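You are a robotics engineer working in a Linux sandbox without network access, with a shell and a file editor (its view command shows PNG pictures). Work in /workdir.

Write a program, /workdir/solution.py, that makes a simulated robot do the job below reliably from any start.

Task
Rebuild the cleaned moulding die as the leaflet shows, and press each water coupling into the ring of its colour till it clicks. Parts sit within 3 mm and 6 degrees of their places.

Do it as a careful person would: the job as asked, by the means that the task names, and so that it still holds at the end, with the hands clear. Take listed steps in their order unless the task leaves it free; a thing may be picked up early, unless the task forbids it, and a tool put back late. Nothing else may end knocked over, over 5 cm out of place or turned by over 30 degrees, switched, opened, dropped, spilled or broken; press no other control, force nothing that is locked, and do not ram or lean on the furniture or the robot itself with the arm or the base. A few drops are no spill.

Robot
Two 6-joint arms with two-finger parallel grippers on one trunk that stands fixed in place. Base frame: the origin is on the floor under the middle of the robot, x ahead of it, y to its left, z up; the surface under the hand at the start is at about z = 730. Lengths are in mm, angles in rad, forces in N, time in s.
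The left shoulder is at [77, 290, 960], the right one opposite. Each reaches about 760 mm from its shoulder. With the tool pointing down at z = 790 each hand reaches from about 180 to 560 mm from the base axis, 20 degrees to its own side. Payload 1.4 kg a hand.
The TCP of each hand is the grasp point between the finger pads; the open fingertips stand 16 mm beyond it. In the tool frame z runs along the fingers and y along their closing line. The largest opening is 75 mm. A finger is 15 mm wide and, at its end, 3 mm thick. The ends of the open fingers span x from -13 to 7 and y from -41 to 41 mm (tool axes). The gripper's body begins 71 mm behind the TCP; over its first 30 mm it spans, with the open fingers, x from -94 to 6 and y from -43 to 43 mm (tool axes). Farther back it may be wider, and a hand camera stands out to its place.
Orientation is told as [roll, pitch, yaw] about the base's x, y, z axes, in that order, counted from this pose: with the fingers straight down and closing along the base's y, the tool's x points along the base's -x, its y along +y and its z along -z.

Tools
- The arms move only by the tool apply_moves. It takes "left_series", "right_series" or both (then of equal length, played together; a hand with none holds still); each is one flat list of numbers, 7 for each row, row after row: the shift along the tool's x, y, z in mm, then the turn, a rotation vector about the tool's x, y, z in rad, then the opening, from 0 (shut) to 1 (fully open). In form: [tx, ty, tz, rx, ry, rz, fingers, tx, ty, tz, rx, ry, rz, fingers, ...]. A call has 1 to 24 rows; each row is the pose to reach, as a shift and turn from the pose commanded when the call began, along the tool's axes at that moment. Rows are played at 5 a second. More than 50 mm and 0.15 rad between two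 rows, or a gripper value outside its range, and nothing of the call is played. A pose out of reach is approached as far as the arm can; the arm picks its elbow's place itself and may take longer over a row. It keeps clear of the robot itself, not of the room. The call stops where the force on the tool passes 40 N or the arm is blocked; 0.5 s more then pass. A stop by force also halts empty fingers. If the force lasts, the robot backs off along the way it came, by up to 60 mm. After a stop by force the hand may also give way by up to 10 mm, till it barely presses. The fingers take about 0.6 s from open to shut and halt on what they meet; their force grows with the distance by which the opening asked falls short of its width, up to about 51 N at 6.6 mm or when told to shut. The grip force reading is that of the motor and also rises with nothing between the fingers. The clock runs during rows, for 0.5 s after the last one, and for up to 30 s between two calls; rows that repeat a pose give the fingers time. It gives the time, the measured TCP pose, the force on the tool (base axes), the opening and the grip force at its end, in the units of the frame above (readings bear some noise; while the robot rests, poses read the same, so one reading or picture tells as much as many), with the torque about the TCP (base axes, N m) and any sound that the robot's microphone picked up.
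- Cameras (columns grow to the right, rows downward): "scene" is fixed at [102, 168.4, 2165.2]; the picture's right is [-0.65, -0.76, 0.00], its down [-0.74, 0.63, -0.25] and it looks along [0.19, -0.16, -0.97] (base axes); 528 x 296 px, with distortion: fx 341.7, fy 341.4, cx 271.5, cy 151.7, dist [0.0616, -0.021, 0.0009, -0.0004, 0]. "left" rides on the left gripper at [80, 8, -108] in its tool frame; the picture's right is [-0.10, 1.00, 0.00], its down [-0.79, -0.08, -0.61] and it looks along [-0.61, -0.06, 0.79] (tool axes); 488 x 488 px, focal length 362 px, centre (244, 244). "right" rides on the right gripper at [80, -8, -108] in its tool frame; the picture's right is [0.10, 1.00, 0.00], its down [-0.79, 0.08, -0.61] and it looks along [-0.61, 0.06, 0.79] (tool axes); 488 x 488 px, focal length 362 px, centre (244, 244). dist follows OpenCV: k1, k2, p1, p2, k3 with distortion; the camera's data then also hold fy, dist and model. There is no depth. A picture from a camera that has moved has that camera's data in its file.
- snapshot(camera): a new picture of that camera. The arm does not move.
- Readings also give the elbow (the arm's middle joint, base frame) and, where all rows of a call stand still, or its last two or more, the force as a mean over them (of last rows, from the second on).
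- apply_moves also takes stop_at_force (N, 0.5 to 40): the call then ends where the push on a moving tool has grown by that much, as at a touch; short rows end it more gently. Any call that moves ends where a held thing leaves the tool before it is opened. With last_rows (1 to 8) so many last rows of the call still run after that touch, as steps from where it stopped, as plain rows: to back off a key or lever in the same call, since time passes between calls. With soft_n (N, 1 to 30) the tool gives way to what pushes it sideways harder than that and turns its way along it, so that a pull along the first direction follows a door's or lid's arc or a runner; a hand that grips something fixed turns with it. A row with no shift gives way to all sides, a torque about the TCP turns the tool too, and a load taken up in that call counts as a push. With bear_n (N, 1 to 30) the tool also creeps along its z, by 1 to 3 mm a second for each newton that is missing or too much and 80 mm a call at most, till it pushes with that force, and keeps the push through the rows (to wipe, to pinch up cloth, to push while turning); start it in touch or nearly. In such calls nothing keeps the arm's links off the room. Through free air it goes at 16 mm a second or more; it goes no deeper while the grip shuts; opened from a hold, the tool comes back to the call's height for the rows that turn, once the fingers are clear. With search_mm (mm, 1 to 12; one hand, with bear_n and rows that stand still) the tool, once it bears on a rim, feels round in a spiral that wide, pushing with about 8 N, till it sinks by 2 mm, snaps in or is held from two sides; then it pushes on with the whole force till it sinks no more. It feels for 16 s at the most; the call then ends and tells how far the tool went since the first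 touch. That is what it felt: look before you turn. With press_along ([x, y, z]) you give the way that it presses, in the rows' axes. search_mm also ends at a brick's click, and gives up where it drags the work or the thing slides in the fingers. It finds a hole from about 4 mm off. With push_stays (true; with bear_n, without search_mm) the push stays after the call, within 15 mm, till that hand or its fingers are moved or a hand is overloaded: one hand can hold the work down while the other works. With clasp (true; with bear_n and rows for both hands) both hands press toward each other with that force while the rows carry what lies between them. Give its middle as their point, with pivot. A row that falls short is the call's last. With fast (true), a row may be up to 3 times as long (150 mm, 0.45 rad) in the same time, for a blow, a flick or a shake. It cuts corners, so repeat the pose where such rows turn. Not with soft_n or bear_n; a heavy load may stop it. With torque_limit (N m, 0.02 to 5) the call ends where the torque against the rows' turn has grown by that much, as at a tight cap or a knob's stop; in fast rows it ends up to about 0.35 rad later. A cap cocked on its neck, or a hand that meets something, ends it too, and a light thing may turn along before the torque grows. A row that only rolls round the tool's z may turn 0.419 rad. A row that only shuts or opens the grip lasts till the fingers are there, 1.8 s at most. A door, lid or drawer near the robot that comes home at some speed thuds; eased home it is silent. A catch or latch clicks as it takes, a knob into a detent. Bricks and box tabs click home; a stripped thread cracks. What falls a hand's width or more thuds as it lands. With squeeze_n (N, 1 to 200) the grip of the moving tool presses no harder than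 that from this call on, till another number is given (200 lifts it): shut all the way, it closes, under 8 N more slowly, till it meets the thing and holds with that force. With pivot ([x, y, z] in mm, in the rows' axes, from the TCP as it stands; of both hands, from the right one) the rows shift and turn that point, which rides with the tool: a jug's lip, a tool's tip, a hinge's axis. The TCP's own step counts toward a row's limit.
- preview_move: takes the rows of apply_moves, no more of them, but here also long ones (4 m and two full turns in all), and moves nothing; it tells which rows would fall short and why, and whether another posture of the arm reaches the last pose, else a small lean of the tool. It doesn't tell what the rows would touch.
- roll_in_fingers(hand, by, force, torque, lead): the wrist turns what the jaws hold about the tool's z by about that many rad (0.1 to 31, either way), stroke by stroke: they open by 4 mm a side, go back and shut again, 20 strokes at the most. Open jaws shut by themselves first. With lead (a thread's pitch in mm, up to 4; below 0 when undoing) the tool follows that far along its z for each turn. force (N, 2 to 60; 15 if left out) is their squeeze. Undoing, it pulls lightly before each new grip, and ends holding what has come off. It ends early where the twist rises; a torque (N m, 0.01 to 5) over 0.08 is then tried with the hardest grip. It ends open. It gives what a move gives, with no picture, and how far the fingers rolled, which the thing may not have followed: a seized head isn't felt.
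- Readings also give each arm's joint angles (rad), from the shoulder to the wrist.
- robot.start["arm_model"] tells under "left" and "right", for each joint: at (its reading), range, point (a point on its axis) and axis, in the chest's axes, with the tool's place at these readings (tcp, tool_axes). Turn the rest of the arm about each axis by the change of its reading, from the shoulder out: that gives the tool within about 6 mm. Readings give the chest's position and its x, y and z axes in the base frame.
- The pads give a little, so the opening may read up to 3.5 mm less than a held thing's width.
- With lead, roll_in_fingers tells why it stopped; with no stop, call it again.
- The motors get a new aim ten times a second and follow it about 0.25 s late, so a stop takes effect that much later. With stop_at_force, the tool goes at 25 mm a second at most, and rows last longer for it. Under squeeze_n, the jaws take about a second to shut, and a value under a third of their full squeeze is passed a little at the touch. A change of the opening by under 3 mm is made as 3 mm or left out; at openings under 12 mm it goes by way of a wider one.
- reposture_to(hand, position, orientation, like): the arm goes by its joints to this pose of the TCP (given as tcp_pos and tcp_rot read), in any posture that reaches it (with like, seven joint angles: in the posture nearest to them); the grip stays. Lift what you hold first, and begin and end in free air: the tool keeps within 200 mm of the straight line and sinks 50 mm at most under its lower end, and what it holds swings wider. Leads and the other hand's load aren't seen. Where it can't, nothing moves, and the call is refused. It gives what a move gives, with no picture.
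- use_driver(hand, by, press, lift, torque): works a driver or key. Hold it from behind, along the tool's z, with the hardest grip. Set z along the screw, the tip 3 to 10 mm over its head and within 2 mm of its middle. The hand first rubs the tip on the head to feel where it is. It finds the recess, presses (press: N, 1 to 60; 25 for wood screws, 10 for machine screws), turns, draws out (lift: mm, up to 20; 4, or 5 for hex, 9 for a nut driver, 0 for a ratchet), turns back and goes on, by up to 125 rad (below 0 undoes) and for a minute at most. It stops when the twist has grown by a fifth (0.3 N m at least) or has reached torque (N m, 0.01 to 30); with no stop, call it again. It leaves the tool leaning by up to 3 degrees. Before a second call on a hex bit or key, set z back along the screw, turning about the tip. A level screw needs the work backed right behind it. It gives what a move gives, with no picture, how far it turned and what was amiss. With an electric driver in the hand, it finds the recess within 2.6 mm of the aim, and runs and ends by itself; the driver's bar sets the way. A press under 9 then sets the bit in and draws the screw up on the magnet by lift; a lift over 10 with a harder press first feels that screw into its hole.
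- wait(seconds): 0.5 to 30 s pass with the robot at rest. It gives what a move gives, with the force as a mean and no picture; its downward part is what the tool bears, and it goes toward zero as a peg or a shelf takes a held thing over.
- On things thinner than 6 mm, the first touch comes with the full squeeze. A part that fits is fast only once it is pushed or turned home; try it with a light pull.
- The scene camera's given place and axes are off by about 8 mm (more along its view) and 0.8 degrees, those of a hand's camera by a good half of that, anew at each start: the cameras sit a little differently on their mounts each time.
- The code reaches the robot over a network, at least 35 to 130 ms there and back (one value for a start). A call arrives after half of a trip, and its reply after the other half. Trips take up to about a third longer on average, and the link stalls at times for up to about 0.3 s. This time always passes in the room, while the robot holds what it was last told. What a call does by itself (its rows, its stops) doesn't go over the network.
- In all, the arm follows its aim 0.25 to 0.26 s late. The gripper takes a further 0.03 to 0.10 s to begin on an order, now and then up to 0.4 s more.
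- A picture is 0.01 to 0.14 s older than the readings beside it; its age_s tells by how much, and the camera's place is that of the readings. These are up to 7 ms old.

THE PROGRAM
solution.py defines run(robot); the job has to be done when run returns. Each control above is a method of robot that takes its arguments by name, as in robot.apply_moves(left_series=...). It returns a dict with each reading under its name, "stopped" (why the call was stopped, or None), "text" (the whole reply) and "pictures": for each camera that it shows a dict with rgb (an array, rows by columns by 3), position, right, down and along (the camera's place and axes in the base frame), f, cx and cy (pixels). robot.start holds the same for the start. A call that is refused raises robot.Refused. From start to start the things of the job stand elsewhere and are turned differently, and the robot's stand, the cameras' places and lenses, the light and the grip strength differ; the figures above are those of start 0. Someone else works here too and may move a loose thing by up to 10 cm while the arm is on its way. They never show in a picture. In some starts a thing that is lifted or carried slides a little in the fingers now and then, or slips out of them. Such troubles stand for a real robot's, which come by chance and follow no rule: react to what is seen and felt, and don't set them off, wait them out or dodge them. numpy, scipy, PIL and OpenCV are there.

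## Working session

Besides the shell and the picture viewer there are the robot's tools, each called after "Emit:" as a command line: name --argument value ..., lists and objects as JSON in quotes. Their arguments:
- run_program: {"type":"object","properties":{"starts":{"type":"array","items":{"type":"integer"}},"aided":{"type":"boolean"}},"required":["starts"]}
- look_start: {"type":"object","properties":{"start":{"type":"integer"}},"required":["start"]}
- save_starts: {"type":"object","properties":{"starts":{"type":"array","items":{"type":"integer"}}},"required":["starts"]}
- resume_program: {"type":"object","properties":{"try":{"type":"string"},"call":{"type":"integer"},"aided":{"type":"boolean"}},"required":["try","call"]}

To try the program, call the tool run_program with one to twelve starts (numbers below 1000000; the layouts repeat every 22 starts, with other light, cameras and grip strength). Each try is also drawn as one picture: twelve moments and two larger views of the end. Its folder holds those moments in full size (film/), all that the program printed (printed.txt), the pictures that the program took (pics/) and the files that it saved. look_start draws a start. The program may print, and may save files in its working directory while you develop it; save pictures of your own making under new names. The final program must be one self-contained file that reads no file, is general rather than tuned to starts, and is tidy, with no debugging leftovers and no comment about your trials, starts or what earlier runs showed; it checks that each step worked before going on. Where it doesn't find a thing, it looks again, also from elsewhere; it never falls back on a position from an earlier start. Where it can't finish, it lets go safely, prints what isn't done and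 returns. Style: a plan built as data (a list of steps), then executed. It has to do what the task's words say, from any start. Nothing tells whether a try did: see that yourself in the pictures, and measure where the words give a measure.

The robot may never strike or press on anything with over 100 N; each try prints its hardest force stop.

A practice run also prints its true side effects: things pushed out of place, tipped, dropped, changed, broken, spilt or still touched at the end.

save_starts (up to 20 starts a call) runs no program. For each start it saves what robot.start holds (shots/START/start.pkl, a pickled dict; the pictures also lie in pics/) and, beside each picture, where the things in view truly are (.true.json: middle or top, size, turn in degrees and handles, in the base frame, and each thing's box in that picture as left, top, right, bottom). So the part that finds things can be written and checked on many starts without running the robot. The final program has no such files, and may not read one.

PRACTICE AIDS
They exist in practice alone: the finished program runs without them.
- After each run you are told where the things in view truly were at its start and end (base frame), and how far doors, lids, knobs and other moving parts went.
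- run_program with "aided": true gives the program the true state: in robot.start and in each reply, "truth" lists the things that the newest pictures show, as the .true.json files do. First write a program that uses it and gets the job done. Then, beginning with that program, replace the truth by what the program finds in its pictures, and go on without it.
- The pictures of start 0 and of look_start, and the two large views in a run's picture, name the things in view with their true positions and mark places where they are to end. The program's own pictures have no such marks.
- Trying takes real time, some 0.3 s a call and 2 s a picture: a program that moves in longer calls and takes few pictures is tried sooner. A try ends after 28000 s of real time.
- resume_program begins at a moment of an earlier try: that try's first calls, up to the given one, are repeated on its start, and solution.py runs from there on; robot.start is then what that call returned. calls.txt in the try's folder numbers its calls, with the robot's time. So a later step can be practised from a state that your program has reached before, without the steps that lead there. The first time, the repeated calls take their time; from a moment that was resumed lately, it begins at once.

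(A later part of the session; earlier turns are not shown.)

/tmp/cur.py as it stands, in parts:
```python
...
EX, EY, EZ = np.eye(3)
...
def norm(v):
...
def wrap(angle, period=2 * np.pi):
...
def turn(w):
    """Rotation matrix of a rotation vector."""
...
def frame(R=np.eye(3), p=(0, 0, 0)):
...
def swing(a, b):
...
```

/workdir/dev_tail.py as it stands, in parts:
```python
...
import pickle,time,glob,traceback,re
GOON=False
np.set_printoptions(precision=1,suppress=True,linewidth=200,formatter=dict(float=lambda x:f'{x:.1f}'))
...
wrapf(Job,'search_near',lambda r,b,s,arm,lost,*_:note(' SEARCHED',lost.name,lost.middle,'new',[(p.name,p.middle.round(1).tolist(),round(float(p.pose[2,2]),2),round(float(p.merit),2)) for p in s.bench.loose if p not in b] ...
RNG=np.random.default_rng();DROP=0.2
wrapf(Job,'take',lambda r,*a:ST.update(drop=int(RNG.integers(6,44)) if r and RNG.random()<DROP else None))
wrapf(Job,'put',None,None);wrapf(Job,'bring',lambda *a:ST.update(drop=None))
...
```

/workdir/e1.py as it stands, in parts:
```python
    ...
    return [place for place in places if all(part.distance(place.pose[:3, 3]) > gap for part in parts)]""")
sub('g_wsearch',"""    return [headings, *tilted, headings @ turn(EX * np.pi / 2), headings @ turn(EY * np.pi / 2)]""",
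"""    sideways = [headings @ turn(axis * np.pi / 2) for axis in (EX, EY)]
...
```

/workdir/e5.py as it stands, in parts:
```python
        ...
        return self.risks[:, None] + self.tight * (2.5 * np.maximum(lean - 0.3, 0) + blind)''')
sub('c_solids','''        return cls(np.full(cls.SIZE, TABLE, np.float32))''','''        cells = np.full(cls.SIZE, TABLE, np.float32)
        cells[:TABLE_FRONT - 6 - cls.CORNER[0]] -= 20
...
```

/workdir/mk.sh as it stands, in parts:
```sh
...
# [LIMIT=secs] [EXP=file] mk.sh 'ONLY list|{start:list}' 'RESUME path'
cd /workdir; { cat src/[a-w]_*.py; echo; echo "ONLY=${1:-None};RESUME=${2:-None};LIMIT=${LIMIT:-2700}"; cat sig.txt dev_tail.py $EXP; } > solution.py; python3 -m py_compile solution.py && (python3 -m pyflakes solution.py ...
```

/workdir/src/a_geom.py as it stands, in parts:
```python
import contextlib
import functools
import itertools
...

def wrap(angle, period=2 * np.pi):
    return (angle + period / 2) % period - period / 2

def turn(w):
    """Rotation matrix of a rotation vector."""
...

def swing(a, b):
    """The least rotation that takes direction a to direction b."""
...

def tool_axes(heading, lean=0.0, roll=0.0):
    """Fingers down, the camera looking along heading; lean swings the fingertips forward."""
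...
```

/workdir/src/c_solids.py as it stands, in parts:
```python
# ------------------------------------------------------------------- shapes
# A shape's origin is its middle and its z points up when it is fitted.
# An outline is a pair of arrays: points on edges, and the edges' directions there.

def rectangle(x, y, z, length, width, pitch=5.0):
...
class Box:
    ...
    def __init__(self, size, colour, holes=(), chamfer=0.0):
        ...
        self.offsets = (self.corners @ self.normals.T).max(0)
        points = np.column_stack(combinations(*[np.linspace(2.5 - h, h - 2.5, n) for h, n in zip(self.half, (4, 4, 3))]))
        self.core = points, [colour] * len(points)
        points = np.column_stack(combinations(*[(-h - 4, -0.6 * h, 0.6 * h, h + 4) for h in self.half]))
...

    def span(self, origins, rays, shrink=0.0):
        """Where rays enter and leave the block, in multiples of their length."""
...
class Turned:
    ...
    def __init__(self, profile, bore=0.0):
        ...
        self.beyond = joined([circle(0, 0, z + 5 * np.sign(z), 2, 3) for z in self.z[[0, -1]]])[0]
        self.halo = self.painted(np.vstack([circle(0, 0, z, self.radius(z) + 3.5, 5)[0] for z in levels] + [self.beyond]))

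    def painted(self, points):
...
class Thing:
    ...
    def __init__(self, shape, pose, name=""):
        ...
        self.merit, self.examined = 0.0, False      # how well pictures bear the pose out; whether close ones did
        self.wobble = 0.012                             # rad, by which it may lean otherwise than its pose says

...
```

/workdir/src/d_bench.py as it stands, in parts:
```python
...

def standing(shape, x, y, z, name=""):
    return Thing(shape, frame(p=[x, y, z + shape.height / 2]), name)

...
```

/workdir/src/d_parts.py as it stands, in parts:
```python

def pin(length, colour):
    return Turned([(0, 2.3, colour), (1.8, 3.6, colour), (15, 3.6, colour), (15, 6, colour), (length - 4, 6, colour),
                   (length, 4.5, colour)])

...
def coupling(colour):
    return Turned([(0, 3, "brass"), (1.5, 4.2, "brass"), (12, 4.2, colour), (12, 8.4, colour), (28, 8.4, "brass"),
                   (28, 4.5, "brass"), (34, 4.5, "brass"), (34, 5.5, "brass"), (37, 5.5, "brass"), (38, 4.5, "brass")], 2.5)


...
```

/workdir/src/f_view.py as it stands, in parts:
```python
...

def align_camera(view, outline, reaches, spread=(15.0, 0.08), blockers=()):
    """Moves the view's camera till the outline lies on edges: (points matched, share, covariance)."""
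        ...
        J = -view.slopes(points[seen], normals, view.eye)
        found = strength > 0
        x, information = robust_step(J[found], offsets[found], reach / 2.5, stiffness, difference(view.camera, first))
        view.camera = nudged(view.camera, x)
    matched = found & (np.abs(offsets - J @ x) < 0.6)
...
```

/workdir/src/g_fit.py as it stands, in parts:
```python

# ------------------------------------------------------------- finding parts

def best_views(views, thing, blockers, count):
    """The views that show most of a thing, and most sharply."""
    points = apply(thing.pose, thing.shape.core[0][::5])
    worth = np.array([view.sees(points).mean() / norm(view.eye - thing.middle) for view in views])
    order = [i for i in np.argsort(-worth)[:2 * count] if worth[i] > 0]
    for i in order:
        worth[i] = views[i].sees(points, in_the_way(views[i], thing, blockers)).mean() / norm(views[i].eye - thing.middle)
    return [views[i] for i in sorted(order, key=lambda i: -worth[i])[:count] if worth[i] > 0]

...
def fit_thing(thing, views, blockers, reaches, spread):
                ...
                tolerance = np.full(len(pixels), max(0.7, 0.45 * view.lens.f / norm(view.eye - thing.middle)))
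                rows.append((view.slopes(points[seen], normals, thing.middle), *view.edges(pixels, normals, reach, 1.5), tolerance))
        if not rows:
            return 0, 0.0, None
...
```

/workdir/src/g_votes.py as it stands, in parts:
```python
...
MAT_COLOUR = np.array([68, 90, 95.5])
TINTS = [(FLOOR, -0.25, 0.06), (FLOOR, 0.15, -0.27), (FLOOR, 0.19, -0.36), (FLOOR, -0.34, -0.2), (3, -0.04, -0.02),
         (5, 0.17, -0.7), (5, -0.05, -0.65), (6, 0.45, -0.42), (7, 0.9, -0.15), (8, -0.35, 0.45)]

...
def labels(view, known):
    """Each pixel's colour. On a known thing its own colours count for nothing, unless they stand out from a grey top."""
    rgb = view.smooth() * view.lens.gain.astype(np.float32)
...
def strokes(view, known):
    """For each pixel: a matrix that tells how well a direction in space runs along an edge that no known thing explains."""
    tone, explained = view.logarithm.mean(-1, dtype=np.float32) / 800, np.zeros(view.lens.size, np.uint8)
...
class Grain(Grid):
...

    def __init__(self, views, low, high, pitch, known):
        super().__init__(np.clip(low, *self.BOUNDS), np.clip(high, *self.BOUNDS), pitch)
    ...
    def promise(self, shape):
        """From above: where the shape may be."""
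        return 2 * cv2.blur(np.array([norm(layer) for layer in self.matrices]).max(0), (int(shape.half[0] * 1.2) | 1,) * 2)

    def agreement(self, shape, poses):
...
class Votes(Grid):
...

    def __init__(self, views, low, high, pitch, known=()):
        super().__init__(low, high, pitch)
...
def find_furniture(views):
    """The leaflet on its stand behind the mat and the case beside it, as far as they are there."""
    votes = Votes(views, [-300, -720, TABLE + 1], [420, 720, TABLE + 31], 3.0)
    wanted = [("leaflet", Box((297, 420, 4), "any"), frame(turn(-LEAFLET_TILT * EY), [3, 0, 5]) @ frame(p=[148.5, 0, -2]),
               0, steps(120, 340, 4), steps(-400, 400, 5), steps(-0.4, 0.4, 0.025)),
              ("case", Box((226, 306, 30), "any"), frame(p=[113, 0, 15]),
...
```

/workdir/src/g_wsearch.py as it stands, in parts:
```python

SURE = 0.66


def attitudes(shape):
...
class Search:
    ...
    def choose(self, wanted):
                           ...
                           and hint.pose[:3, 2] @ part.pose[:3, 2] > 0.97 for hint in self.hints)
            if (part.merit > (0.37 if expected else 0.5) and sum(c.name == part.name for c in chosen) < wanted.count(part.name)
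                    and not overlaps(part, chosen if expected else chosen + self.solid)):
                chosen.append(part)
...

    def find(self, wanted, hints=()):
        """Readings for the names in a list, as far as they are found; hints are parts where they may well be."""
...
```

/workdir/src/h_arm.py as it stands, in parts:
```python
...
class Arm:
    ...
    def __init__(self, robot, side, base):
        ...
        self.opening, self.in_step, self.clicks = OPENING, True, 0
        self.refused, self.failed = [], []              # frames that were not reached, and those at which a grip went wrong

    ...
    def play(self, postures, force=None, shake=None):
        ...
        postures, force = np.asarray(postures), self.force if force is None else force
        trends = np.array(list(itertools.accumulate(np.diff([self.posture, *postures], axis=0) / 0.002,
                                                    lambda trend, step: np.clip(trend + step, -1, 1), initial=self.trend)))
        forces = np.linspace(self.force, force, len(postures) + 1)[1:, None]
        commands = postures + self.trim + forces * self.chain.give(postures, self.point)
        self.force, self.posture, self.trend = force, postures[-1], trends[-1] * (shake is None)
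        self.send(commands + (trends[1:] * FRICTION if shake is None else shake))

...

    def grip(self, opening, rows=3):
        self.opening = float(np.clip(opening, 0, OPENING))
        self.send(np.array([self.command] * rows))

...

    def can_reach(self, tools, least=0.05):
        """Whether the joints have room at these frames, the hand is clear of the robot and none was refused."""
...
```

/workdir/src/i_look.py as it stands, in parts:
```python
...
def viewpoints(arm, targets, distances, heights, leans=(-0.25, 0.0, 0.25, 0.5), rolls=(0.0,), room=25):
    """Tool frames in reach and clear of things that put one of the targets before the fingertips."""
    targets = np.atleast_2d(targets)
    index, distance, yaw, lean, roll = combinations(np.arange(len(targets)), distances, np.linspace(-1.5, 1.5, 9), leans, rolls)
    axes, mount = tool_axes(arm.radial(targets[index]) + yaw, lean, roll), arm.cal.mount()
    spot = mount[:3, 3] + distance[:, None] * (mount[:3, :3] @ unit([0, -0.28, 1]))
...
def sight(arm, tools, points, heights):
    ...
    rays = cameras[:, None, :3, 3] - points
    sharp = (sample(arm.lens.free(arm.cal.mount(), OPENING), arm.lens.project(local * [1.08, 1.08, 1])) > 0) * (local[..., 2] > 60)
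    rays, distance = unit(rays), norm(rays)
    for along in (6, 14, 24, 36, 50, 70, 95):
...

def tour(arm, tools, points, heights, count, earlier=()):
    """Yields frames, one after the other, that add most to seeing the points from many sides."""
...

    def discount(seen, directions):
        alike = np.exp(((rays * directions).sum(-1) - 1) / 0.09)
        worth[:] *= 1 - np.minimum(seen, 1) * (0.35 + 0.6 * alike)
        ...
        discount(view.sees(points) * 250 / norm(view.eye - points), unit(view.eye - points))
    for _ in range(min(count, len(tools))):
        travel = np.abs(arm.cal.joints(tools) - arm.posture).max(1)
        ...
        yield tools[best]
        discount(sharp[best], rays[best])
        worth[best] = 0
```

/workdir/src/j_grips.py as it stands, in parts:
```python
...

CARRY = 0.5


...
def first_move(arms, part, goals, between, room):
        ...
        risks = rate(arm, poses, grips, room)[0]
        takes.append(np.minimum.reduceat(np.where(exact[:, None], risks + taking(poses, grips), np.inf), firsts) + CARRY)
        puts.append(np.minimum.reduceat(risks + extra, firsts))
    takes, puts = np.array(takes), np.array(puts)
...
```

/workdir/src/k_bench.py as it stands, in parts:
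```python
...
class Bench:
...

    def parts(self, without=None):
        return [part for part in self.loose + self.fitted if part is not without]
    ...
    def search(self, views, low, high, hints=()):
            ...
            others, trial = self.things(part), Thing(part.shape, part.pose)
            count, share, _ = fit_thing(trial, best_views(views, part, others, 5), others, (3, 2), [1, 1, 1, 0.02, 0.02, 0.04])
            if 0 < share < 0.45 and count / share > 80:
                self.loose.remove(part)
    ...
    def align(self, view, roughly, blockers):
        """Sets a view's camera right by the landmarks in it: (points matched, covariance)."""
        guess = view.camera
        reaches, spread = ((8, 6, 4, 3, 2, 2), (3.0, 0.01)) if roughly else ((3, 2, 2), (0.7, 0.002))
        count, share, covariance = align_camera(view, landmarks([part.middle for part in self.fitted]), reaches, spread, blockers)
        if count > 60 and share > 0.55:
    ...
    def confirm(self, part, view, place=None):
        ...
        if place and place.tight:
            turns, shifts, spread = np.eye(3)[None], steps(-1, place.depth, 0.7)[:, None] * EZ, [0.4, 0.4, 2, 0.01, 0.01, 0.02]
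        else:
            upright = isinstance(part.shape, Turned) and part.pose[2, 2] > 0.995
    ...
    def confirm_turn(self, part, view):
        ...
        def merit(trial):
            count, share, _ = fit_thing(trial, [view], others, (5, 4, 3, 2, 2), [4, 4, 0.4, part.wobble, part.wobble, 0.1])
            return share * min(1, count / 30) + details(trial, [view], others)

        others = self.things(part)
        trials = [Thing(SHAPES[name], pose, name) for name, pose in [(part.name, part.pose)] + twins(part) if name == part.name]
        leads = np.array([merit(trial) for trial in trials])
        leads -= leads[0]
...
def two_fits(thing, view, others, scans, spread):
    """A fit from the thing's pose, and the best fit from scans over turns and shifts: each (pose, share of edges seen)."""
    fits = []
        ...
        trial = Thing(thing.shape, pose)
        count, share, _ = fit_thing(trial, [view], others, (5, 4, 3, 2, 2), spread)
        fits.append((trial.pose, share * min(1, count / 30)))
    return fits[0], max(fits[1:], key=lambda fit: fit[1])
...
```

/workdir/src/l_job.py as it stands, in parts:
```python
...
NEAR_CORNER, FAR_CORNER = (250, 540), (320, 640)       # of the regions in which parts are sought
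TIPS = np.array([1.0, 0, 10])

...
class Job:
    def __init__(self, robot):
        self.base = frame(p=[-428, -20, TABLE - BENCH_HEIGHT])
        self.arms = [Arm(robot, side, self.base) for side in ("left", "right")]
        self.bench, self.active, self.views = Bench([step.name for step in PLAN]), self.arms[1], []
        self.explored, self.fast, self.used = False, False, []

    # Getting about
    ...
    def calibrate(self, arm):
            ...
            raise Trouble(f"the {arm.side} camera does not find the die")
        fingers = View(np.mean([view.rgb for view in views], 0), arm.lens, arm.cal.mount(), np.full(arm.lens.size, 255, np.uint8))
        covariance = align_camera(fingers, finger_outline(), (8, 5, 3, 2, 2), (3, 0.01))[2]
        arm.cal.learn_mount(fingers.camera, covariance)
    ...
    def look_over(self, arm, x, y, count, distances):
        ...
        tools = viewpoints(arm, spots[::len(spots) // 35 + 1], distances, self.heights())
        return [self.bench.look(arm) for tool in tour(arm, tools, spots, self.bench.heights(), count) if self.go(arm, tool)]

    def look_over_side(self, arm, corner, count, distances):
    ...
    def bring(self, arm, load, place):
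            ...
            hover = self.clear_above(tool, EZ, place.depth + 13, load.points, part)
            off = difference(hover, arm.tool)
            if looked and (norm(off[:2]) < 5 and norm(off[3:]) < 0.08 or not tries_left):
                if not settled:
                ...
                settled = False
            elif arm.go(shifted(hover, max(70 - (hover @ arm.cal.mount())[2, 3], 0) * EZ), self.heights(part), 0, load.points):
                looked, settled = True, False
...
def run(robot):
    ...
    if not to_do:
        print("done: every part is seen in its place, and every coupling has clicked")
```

View /workdir/v/t.png

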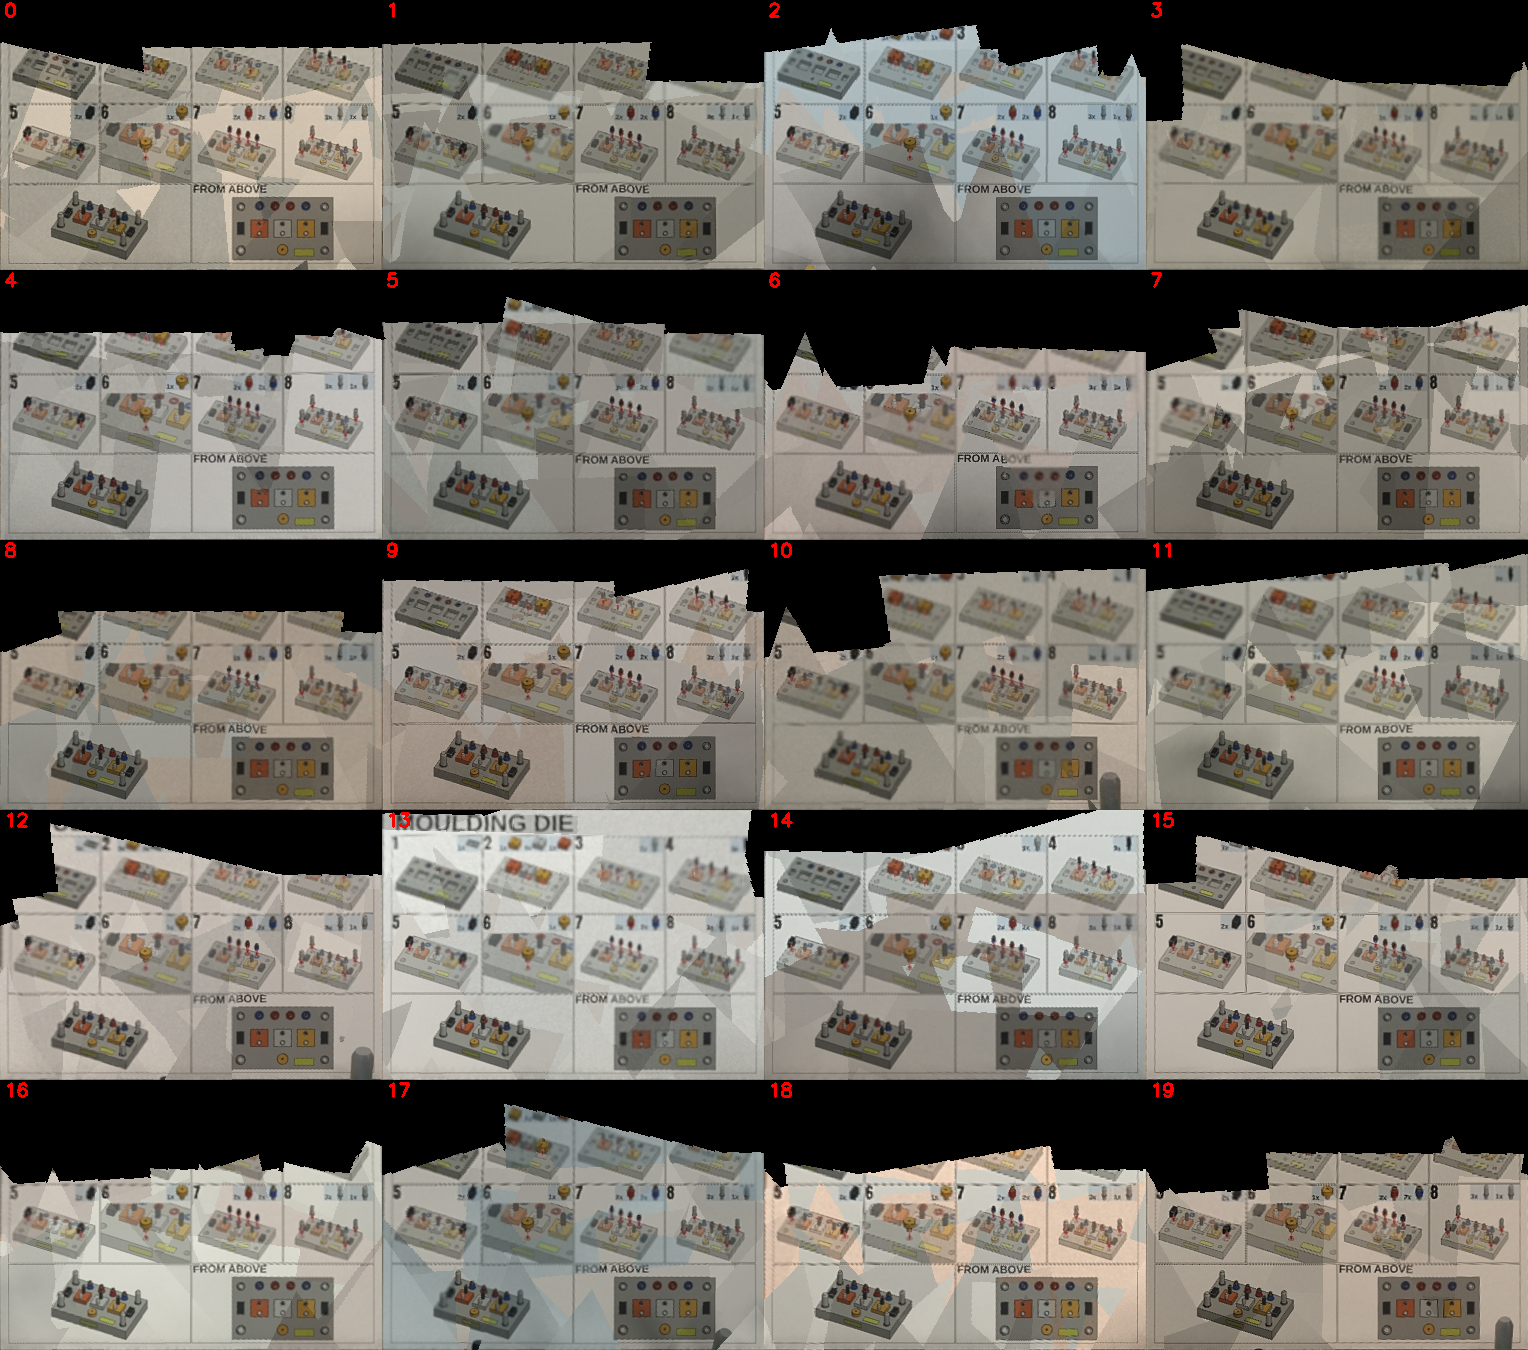

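```bash
cd /workdir && cat > e2.py <<'E'
from ed import *
sub('a_geom','import contextlib\n','''"""Rebuilds the moulding die as its leaflet shows, and presses the water couplings home.

Both arms are first calibrated against pictures of the die, and the hand cameras find all the parts.
Then the steps of PLAN are carried out in their order. A part is looked at closely before it is gripped,
in the fingers above its hole, and again once it is let go. One that cannot go to its hole in a single
grip is set down on the way and gripped anew; one that has been moved or has slipped is sought again.

Lengths are in mm, angles in rad and forces in N.
"""
import contextlib
''')
cut('a_geom','def wrap(','def turn(w)','')
cut('a_geom','def swing(','def tool_axes(','')
sub('a_geom','def tool_axes(heading, lean=0.0, roll=0.0)','def tool_axes(heading, lean, roll=0.0)')
sub('d_bench','''def standing(shape, x, y, z, name=""):
    return Thing(shape, frame(p=[x, y, z + shape.height / 2]), name)''','''def standing(shape, x, y, z):
    return Thing(shape, frame(p=[x, y, z + shape.height / 2]))''')
sub('i_look','def tour(arm, tools, points, heights, count, earlier=()):','def tour(arm, tools, points, heights, count):')
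cut('i_look','\n    def discount(seen','    for _ in range(min(count','')
sub('i_look','''        discount(sharp[best], rays[best])
''','''        alike = np.exp(((rays * rays[best]).sum(-1) - 1) / 0.09)
        worth *= 1 - np.minimum(sharp[best], 1) * (0.35 + 0.6 * alike)
''')
sub('h_arm','''    def grip(self, opening, rows=3):''','''    def grip(self, opening):''')
sub('h_arm','np.array([self.command] * rows))','np.array([self.command] * 3))')
sub('h_arm','def can_reach(self, tools, least=0.05)','def can_reach(self, tools, least)')
sub('c_solids','def span(self, origins, rays, shrink=0.0)','def span(self, origins, rays, shrink)')
sub('g_votes','def __init__(self, views, low, high, pitch, known=()):','def __init__(self, views, low, high, pitch, known):')
sub('g_votes','[420, 720, TABLE + 31], 3.0)','[420, 720, TABLE + 31], 3.0, [])')
# long lines
sub('c_solids','''        points = np.column_stack(combinations(*[np.linspace(2.5 - h, h - 2.5, n) for h, n in zip(self.half, (4, 4, 3))]))
''','''        inside = [np.linspace(2.5 - h, h - 2.5, n) for h, n in zip(self.half, (4, 4, 3))]
        points = np.column_stack(combinations(*inside))
''')
sub('c_solids','''        self.halo = self.painted(np.vstack([circle(0, 0, z, self.radius(z) + 3.5, 5)[0] for z in levels] + [self.beyond]))
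''','''        around = [circle(0, 0, z, self.radius(z) + 3.5, 5)[0] for z in levels]
        self.halo = self.painted(np.vstack(around + [self.beyond]))
''')
sub('c_solids','''# A shape's origin is its middle and its z points up when it is fitted.
''','''# A shape's origin is its middle and its z points up when it is fitted.
# Its core is points inside it and its halo points just outside, each with the colour that it has there.
''')
sub('c_solids','self.wobble = 0.012                             # rad','self.wobble = 0.012                         # rad')
sub('d_parts','''(34, 5.5, "brass"), (37, 5.5, "brass"), (38, 4.5, "brass")], 2.5)''','''(34, 5.5, "brass"), (37, 5.5, "brass"),
                   (38, 4.5, "brass")], 2.5)''')
sub('d_parts','''

def pin(length, colour):''','''

# ---------------------------------------------------------------- the parts

def pin(length, colour):''')
sub('g_fit','''        worth[i] = views[i].sees(points, in_the_way(views[i], thing, blockers)).mean() / norm(views[i].eye - thing.middle)
''','''        view = views[i]
        worth[i] = view.sees(points, in_the_way(view, thing, blockers)).mean() / norm(view.eye - thing.middle)
''')
sub('g_fit','''                rows.append((view.slopes(points[seen], normals, thing.middle), *view.edges(pixels, normals, reach, 1.5), tolerance))
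''','''                slopes = view.slopes(points[seen], normals, thing.middle)
                rows.append((slopes, *view.edges(pixels, normals, reach, 1.5), tolerance))
''')
sub('g_fit','''        found = strength > 0
        x, information = robust_step(J[found], offsets[found], reach / 2.5, stiffness, difference(thing.pose, first), 1.0)
''','''        found, drift = strength > 0, difference(thing.pose, first)
        x, information = robust_step(J[found], offsets[found], reach / 2.5, stiffness, drift, 1.0)
''')
sub('g_fit','# ------------------------------------------------------------- finding parts','# -------------------------------------------------- fitting shapes to pictures')
sub('g_votes','''"""Each pixel's colour. On a known thing its own colours count for nothing, unless they stand out from a grey top."""''',
'''"""Each pixel's colour. A known thing's own colours count for nothing, unless they stand out from a grey top."""''')
sub('g_votes','''"""For each pixel: a matrix that tells how well a direction in space runs along an edge that no known thing explains."""''',
'''"""For each pixel: a matrix that tells how well a direction runs along an edge that no known thing explains."""''')
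sub('g_votes','''        return 2 * cv2.blur(np.array([norm(layer) for layer in self.matrices]).max(0), (int(shape.half[0] * 1.2) | 1,) * 2)
''','''        strongest = np.array([norm(layer) for layer in self.matrices]).max(0)
        return 2 * cv2.blur(strongest, (int(shape.half[0] * 1.2) | 1,) * 2)
''')
sub('g_votes','''    wanted = [("leaflet", Box((297, 420, 4), "any"), frame(turn(-LEAFLET_TILT * EY), [3, 0, 5]) @ frame(p=[148.5, 0, -2]),
''','''    propped = frame(turn(-LEAFLET_TILT * EY), [3, 0, 5]) @ frame(p=[148.5, 0, -2])
    wanted = [("leaflet", Box((297, 420, 4), "any"), propped,
''')
sub('g_votes','''TINTS = [(FLOOR, -0.25, 0.06), (FLOOR, 0.15, -0.27), (FLOOR, 0.19, -0.36), (FLOOR, -0.34, -0.2), (3, -0.04, -0.02),
         (5, 0.17, -0.7), (5, -0.05, -0.65), (6, 0.45, -0.42), (7, 0.9, -0.15), (8, -0.35, 0.45)]''',
'''# Labels, each with the logarithms of red and of blue over green.
TINTS = [(FLOOR, -0.25, 0.06), (FLOOR, 0.15, -0.27), (FLOOR, 0.19, -0.36), (FLOOR, -0.34, -0.2),
         (COLOURS["grey"], -0.04, -0.02), (COLOURS["brass"], 0.17, -0.7), (COLOURS["brass"], -0.05, -0.65),
         (COLOURS["copper"], 0.45, -0.42), (COLOURS["red"], 0.9, -0.15), (COLOURS["blue"], -0.35, 0.45)]''')
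sub('g_wsearch','''
SURE = 0.66
''','''

# ------------------------------------------------------------- finding parts

SURE = 0.66     # the merit from which a reading of a part needs no further search
''')
sub('g_wsearch','''            if (part.merit > (0.37 if expected else 0.5) and sum(c.name == part.name for c in chosen) < wanted.count(part.name)
''','''            lacking = sum(other.name == part.name for other in chosen) < wanted.count(part.name)
            if (lacking and part.merit > (0.37 if expected else 0.5)
''')
sub('g_wsearch','def find(self, wanted, hints=()):','def find(self, wanted, hints):')
sub('h_arm','''        self.refused, self.failed = [], []              # frames that were not reached, and those at which a grip went wrong''',
'''        self.refused, self.failed = [], []              # frames that were not reached, and where a grip went wrong''')
sub('h_arm','''        trends = np.array(list(itertools.accumulate(np.diff([self.posture, *postures], axis=0) / 0.002,
                                                    lambda trend, step: np.clip(trend + step, -1, 1), initial=self.trend)))
''','''        trends = [self.trend]
        for step in np.diff([self.posture, *postures], axis=0):
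            trends.append(np.clip(trends[-1] + step / 0.002, -1, 1))
''')
sub('h_arm','(trends[1:] * FRICTION if','(FRICTION * trends[1:] if')
sub('i_look','''    targets = np.atleast_2d(targets)
    index, distance, yaw, lean, roll = combinations(np.arange(len(targets)), distances, np.linspace(-1.5, 1.5, 9), leans, rolls)
''','''    targets, yaws = np.atleast_2d(targets), np.linspace(-1.5, 1.5, 9)
    index, distance, yaw, lean, roll = combinations(np.arange(len(targets)), distances, yaws, leans, rolls)
''')
sub('i_look','''    sharp = (sample(arm.lens.free(arm.cal.mount(), OPENING), arm.lens.project(local * [1.08, 1.08, 1])) > 0) * (local[..., 2] > 60)
''','''    free = sample(arm.lens.free(arm.cal.mount(), OPENING), arm.lens.project(local * [1.08, 1.08, 1]))
    sharp = (free > 0) * (local[..., 2] > 60)
''')
sub('j_grips','''        takes.append(np.minimum.reduceat(np.where(exact[:, None], risks + taking(poses, grips), np.inf), firsts) + CARRY)
''','''        retaking = np.where(exact[:, None], risks + taking(poses, grips), np.inf)
        takes.append(np.minimum.reduceat(retaking, firsts) + CARRY)
''')
sub('j_grips','CARRY = 0.5\n','CARRY = 0.5     # the risk of any carry\n')
sub('k_bench','''            count, share, _ = fit_thing(trial, best_views(views, part, others, 5), others, (3, 2), [1, 1, 1, 0.02, 0.02, 0.04])
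''','''            best = best_views(views, part, others, 5)
            count, share, _ = fit_thing(trial, best, others, (3, 2), [1, 1, 1, 0.02, 0.02, 0.04])
''')
sub('k_bench','''        guess = view.camera
''','''        guess, outline = view.camera, landmarks([part.middle for part in self.fitted])
''')
sub('k_bench','align_camera(view, landmarks([part.middle for part in self.fitted]), reaches','align_camera(view, outline, reaches')
sub('k_bench','''            turns, shifts, spread = np.eye(3)[None], steps(-1, place.depth, 0.7)[:, None] * EZ, [0.4, 0.4, 2, 0.01, 0.01, 0.02]
''','''            turns, shifts = np.eye(3)[None], steps(-1, place.depth, 0.7)[:, None] * EZ
            spread = [0.4, 0.4, 2, 0.01, 0.01, 0.02]
''')
sub('k_bench','''(5, 4, 3, 2, 2), [4, 4, 0.4, part.wobble, part.wobble, 0.1])
''','''(5, 4, 3, 2, 2), spread)
''')
sub('k_bench','''        others = self.things(part)
        trials = [Thing(SHAPES[name], pose, name) for name, pose in [(part.name, part.pose)] + twins(part) if name == part.name]
''','''        others, spread = self.things(part), [4, 4, 0.4, part.wobble, part.wobble, 0.1]
        poses = [part.pose] + [pose for name, pose in twins(part) if name == part.name]
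        trials = [Thing(part.shape, pose, part.name) for pose in poses]
''')
sub('k_bench','''"""A fit from the thing's pose, and the best fit from scans over turns and shifts: each (pose, share of edges seen)."""''',
'''"""A fit from the thing's pose, and the best from scans over turns and shifts: each (pose, share of edges seen)."""''')
sub('k_bench','def parts(self, without=None):','def parts(self, without=None):')
sub('l_job','''        fingers = View(np.mean([view.rgb for view in views], 0), arm.lens, arm.cal.mount(), np.full(arm.lens.size, 255, np.uint8))
''','''        blend = np.mean([view.rgb for view in views], 0)
        fingers = View(blend, arm.lens, arm.cal.mount(), np.full(arm.lens.size, 255, np.uint8))
''')
sub('l_job','''        return [self.bench.look(arm) for tool in tour(arm, tools, spots, self.bench.heights(), count) if self.go(arm, tool)]
''','''        stops = tour(arm, tools, spots, self.bench.heights(), count)
        return [self.bench.look(arm) for tool in stops if self.go(arm, tool)]
''')
sub('l_job','''            off = difference(hover, arm.tool)
''','''            off, higher = difference(hover, arm.tool), max(70 - (hover @ arm.cal.mount())[2, 3], 0)
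''')
sub('l_job','shifted(hover, max(70 - (hover @ arm.cal.mount())[2, 3], 0) * EZ)','shifted(hover, higher * EZ)')
sub('l_job','''TIPS = np.array([1.0, 0, 10])''','''TIPS = np.array([1.0, 0, 10])                          # the point between the fingertips
FIRST_AIM = np.array([428, 20, BENCH_HEIGHT - TABLE])  # before the robot, where it begins to look for the die''')
sub('l_job','self.base = frame(p=[-428, -20, TABLE - BENCH_HEIGHT])','self.base = frame(p=-FIRST_AIM)')
sub('l_job','''        self.explored, self.fast, self.used = False, False, []
''','''        self.explored = False       # whether it is known what stands on the bench
        self.fast = False           # whether the part last handled has clicked, or withstood a pull
        self.used = []              # the places that the moves of this step were meant for
''')
sub('l_job','done: every part is seen in its place','done: every part was seen in its place')
E
python3 e2.py && python3 unused.py && sed -n 28,50p src/i_look.py && grep -n "^# ---" src/*.py && grep -n "\.grip(" dev_tail.py src/*.py
```

```text
unused ['run', 'score']
  local scan {'score'}
  always passed parts without
undefined set()
2396 lines; >120: 0 max 120


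def tour(arm, tools, points, heights, count):
    """Yields frames, one after the other, that add most to seeing the points from many sides."""
    sharp, rays = sight(arm, tools, points, heights)
    worth = sharp.copy()
    for _ in range(min(count, len(tools))):
        travel = np.abs(arm.cal.joints(tools) - arm.posture).max(1)
        best = np.argmax(worth.sum(1) * (1 - 0.06 * travel))
        yield tools[best]
        alike = np.exp(((rays * rays[best]).sum(-1) - 1) / 0.09)
        worth *= 1 - np.minimum(sharp[best], 1) * (0.35 + 0.6 * alike)
        worth[best] = 0
src/a_geom.py:22:# ----------------------------------------------------------------- geometry
src/b_arm.py:3:# --------------------------------------------------------------- kinematics
src/c_solids.py:3:# ------------------------------------------------------------------- shapes
src/d_bench.py:3:# ------------------------------------------------------- the die and its bench
src/d_parts.py:3:# ---------------------------------------------------------------- the parts
src/e_hand.py:3:# ------------------------------------------------------------------ the hand
src/f_view.py:3:# ----------------------------------------------------------------- pictures
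src/g_fit.py:3:# -------------------------------------------------- fitting shapes to pictures
src/g_votes.py:3:# ------------------------------------------------------- colours seen in space
src/g_wsearch.py:4:# ------------------------------------------------------------- finding parts
src/h_arm.py:3:# -------------------------------------------------------------- moving an arm
src/i_look.py:3:# ---------------------------------------------------------- where to look from
src/j_grips.py:3:# --------------------------------------------------------- choosing the grips
src/k_bench.py:3:# ------------------------------------------------------ keeping track of things
src/l_job.py:3:# -------------------------------------------------------------------- the job
src/l_job.py:164:            arm.grip(opening)
src/l_job.py:190:        arm.grip(0)
```

```bash
cd /workdir && cat > fin.sh <<'E'
#!/bin/sh
# builds the final solution.py (no dev tail)
cd /workdir; python3 - <<'P'
import glob,re
s=''.join(open(f).read() for f in sorted(glob.glob('src/[a-w]_*.py')))
s=re.sub(r'(?m)^# -{20,} (.*)$',lambda m:'# '+'-'*(77-len(m[1]))+' '+m[1],s)
s=re.sub(r'\n{4,}','\n\n\n',s).rstrip()+'\n'
open('solution.py','w').write(s)
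P
python3 -m py_compile solution.py && wc solution.py && md5sum solution.py
E
chmod +x fin.sh; python3 - <<'E'
s=open('/workdir/dev_tail.py').read()
s=s.replace("DROP=0.2","DROP=0")
s=s.replace("if r and RNG.random()<DROP else None))","if r and (RNG.random()<DROP or ST['step'] in FORCE and not FORCE.remove(ST['step'])) else None))")
s=s.replace("GOON=False","GOON=True;FORCE=[9,10]")
open('/workdir/dev_tail.py','w').write(s)
E
LIMIT=3000 ./mk.sh 'list(range(11))' None
```

```text
(no output)
```

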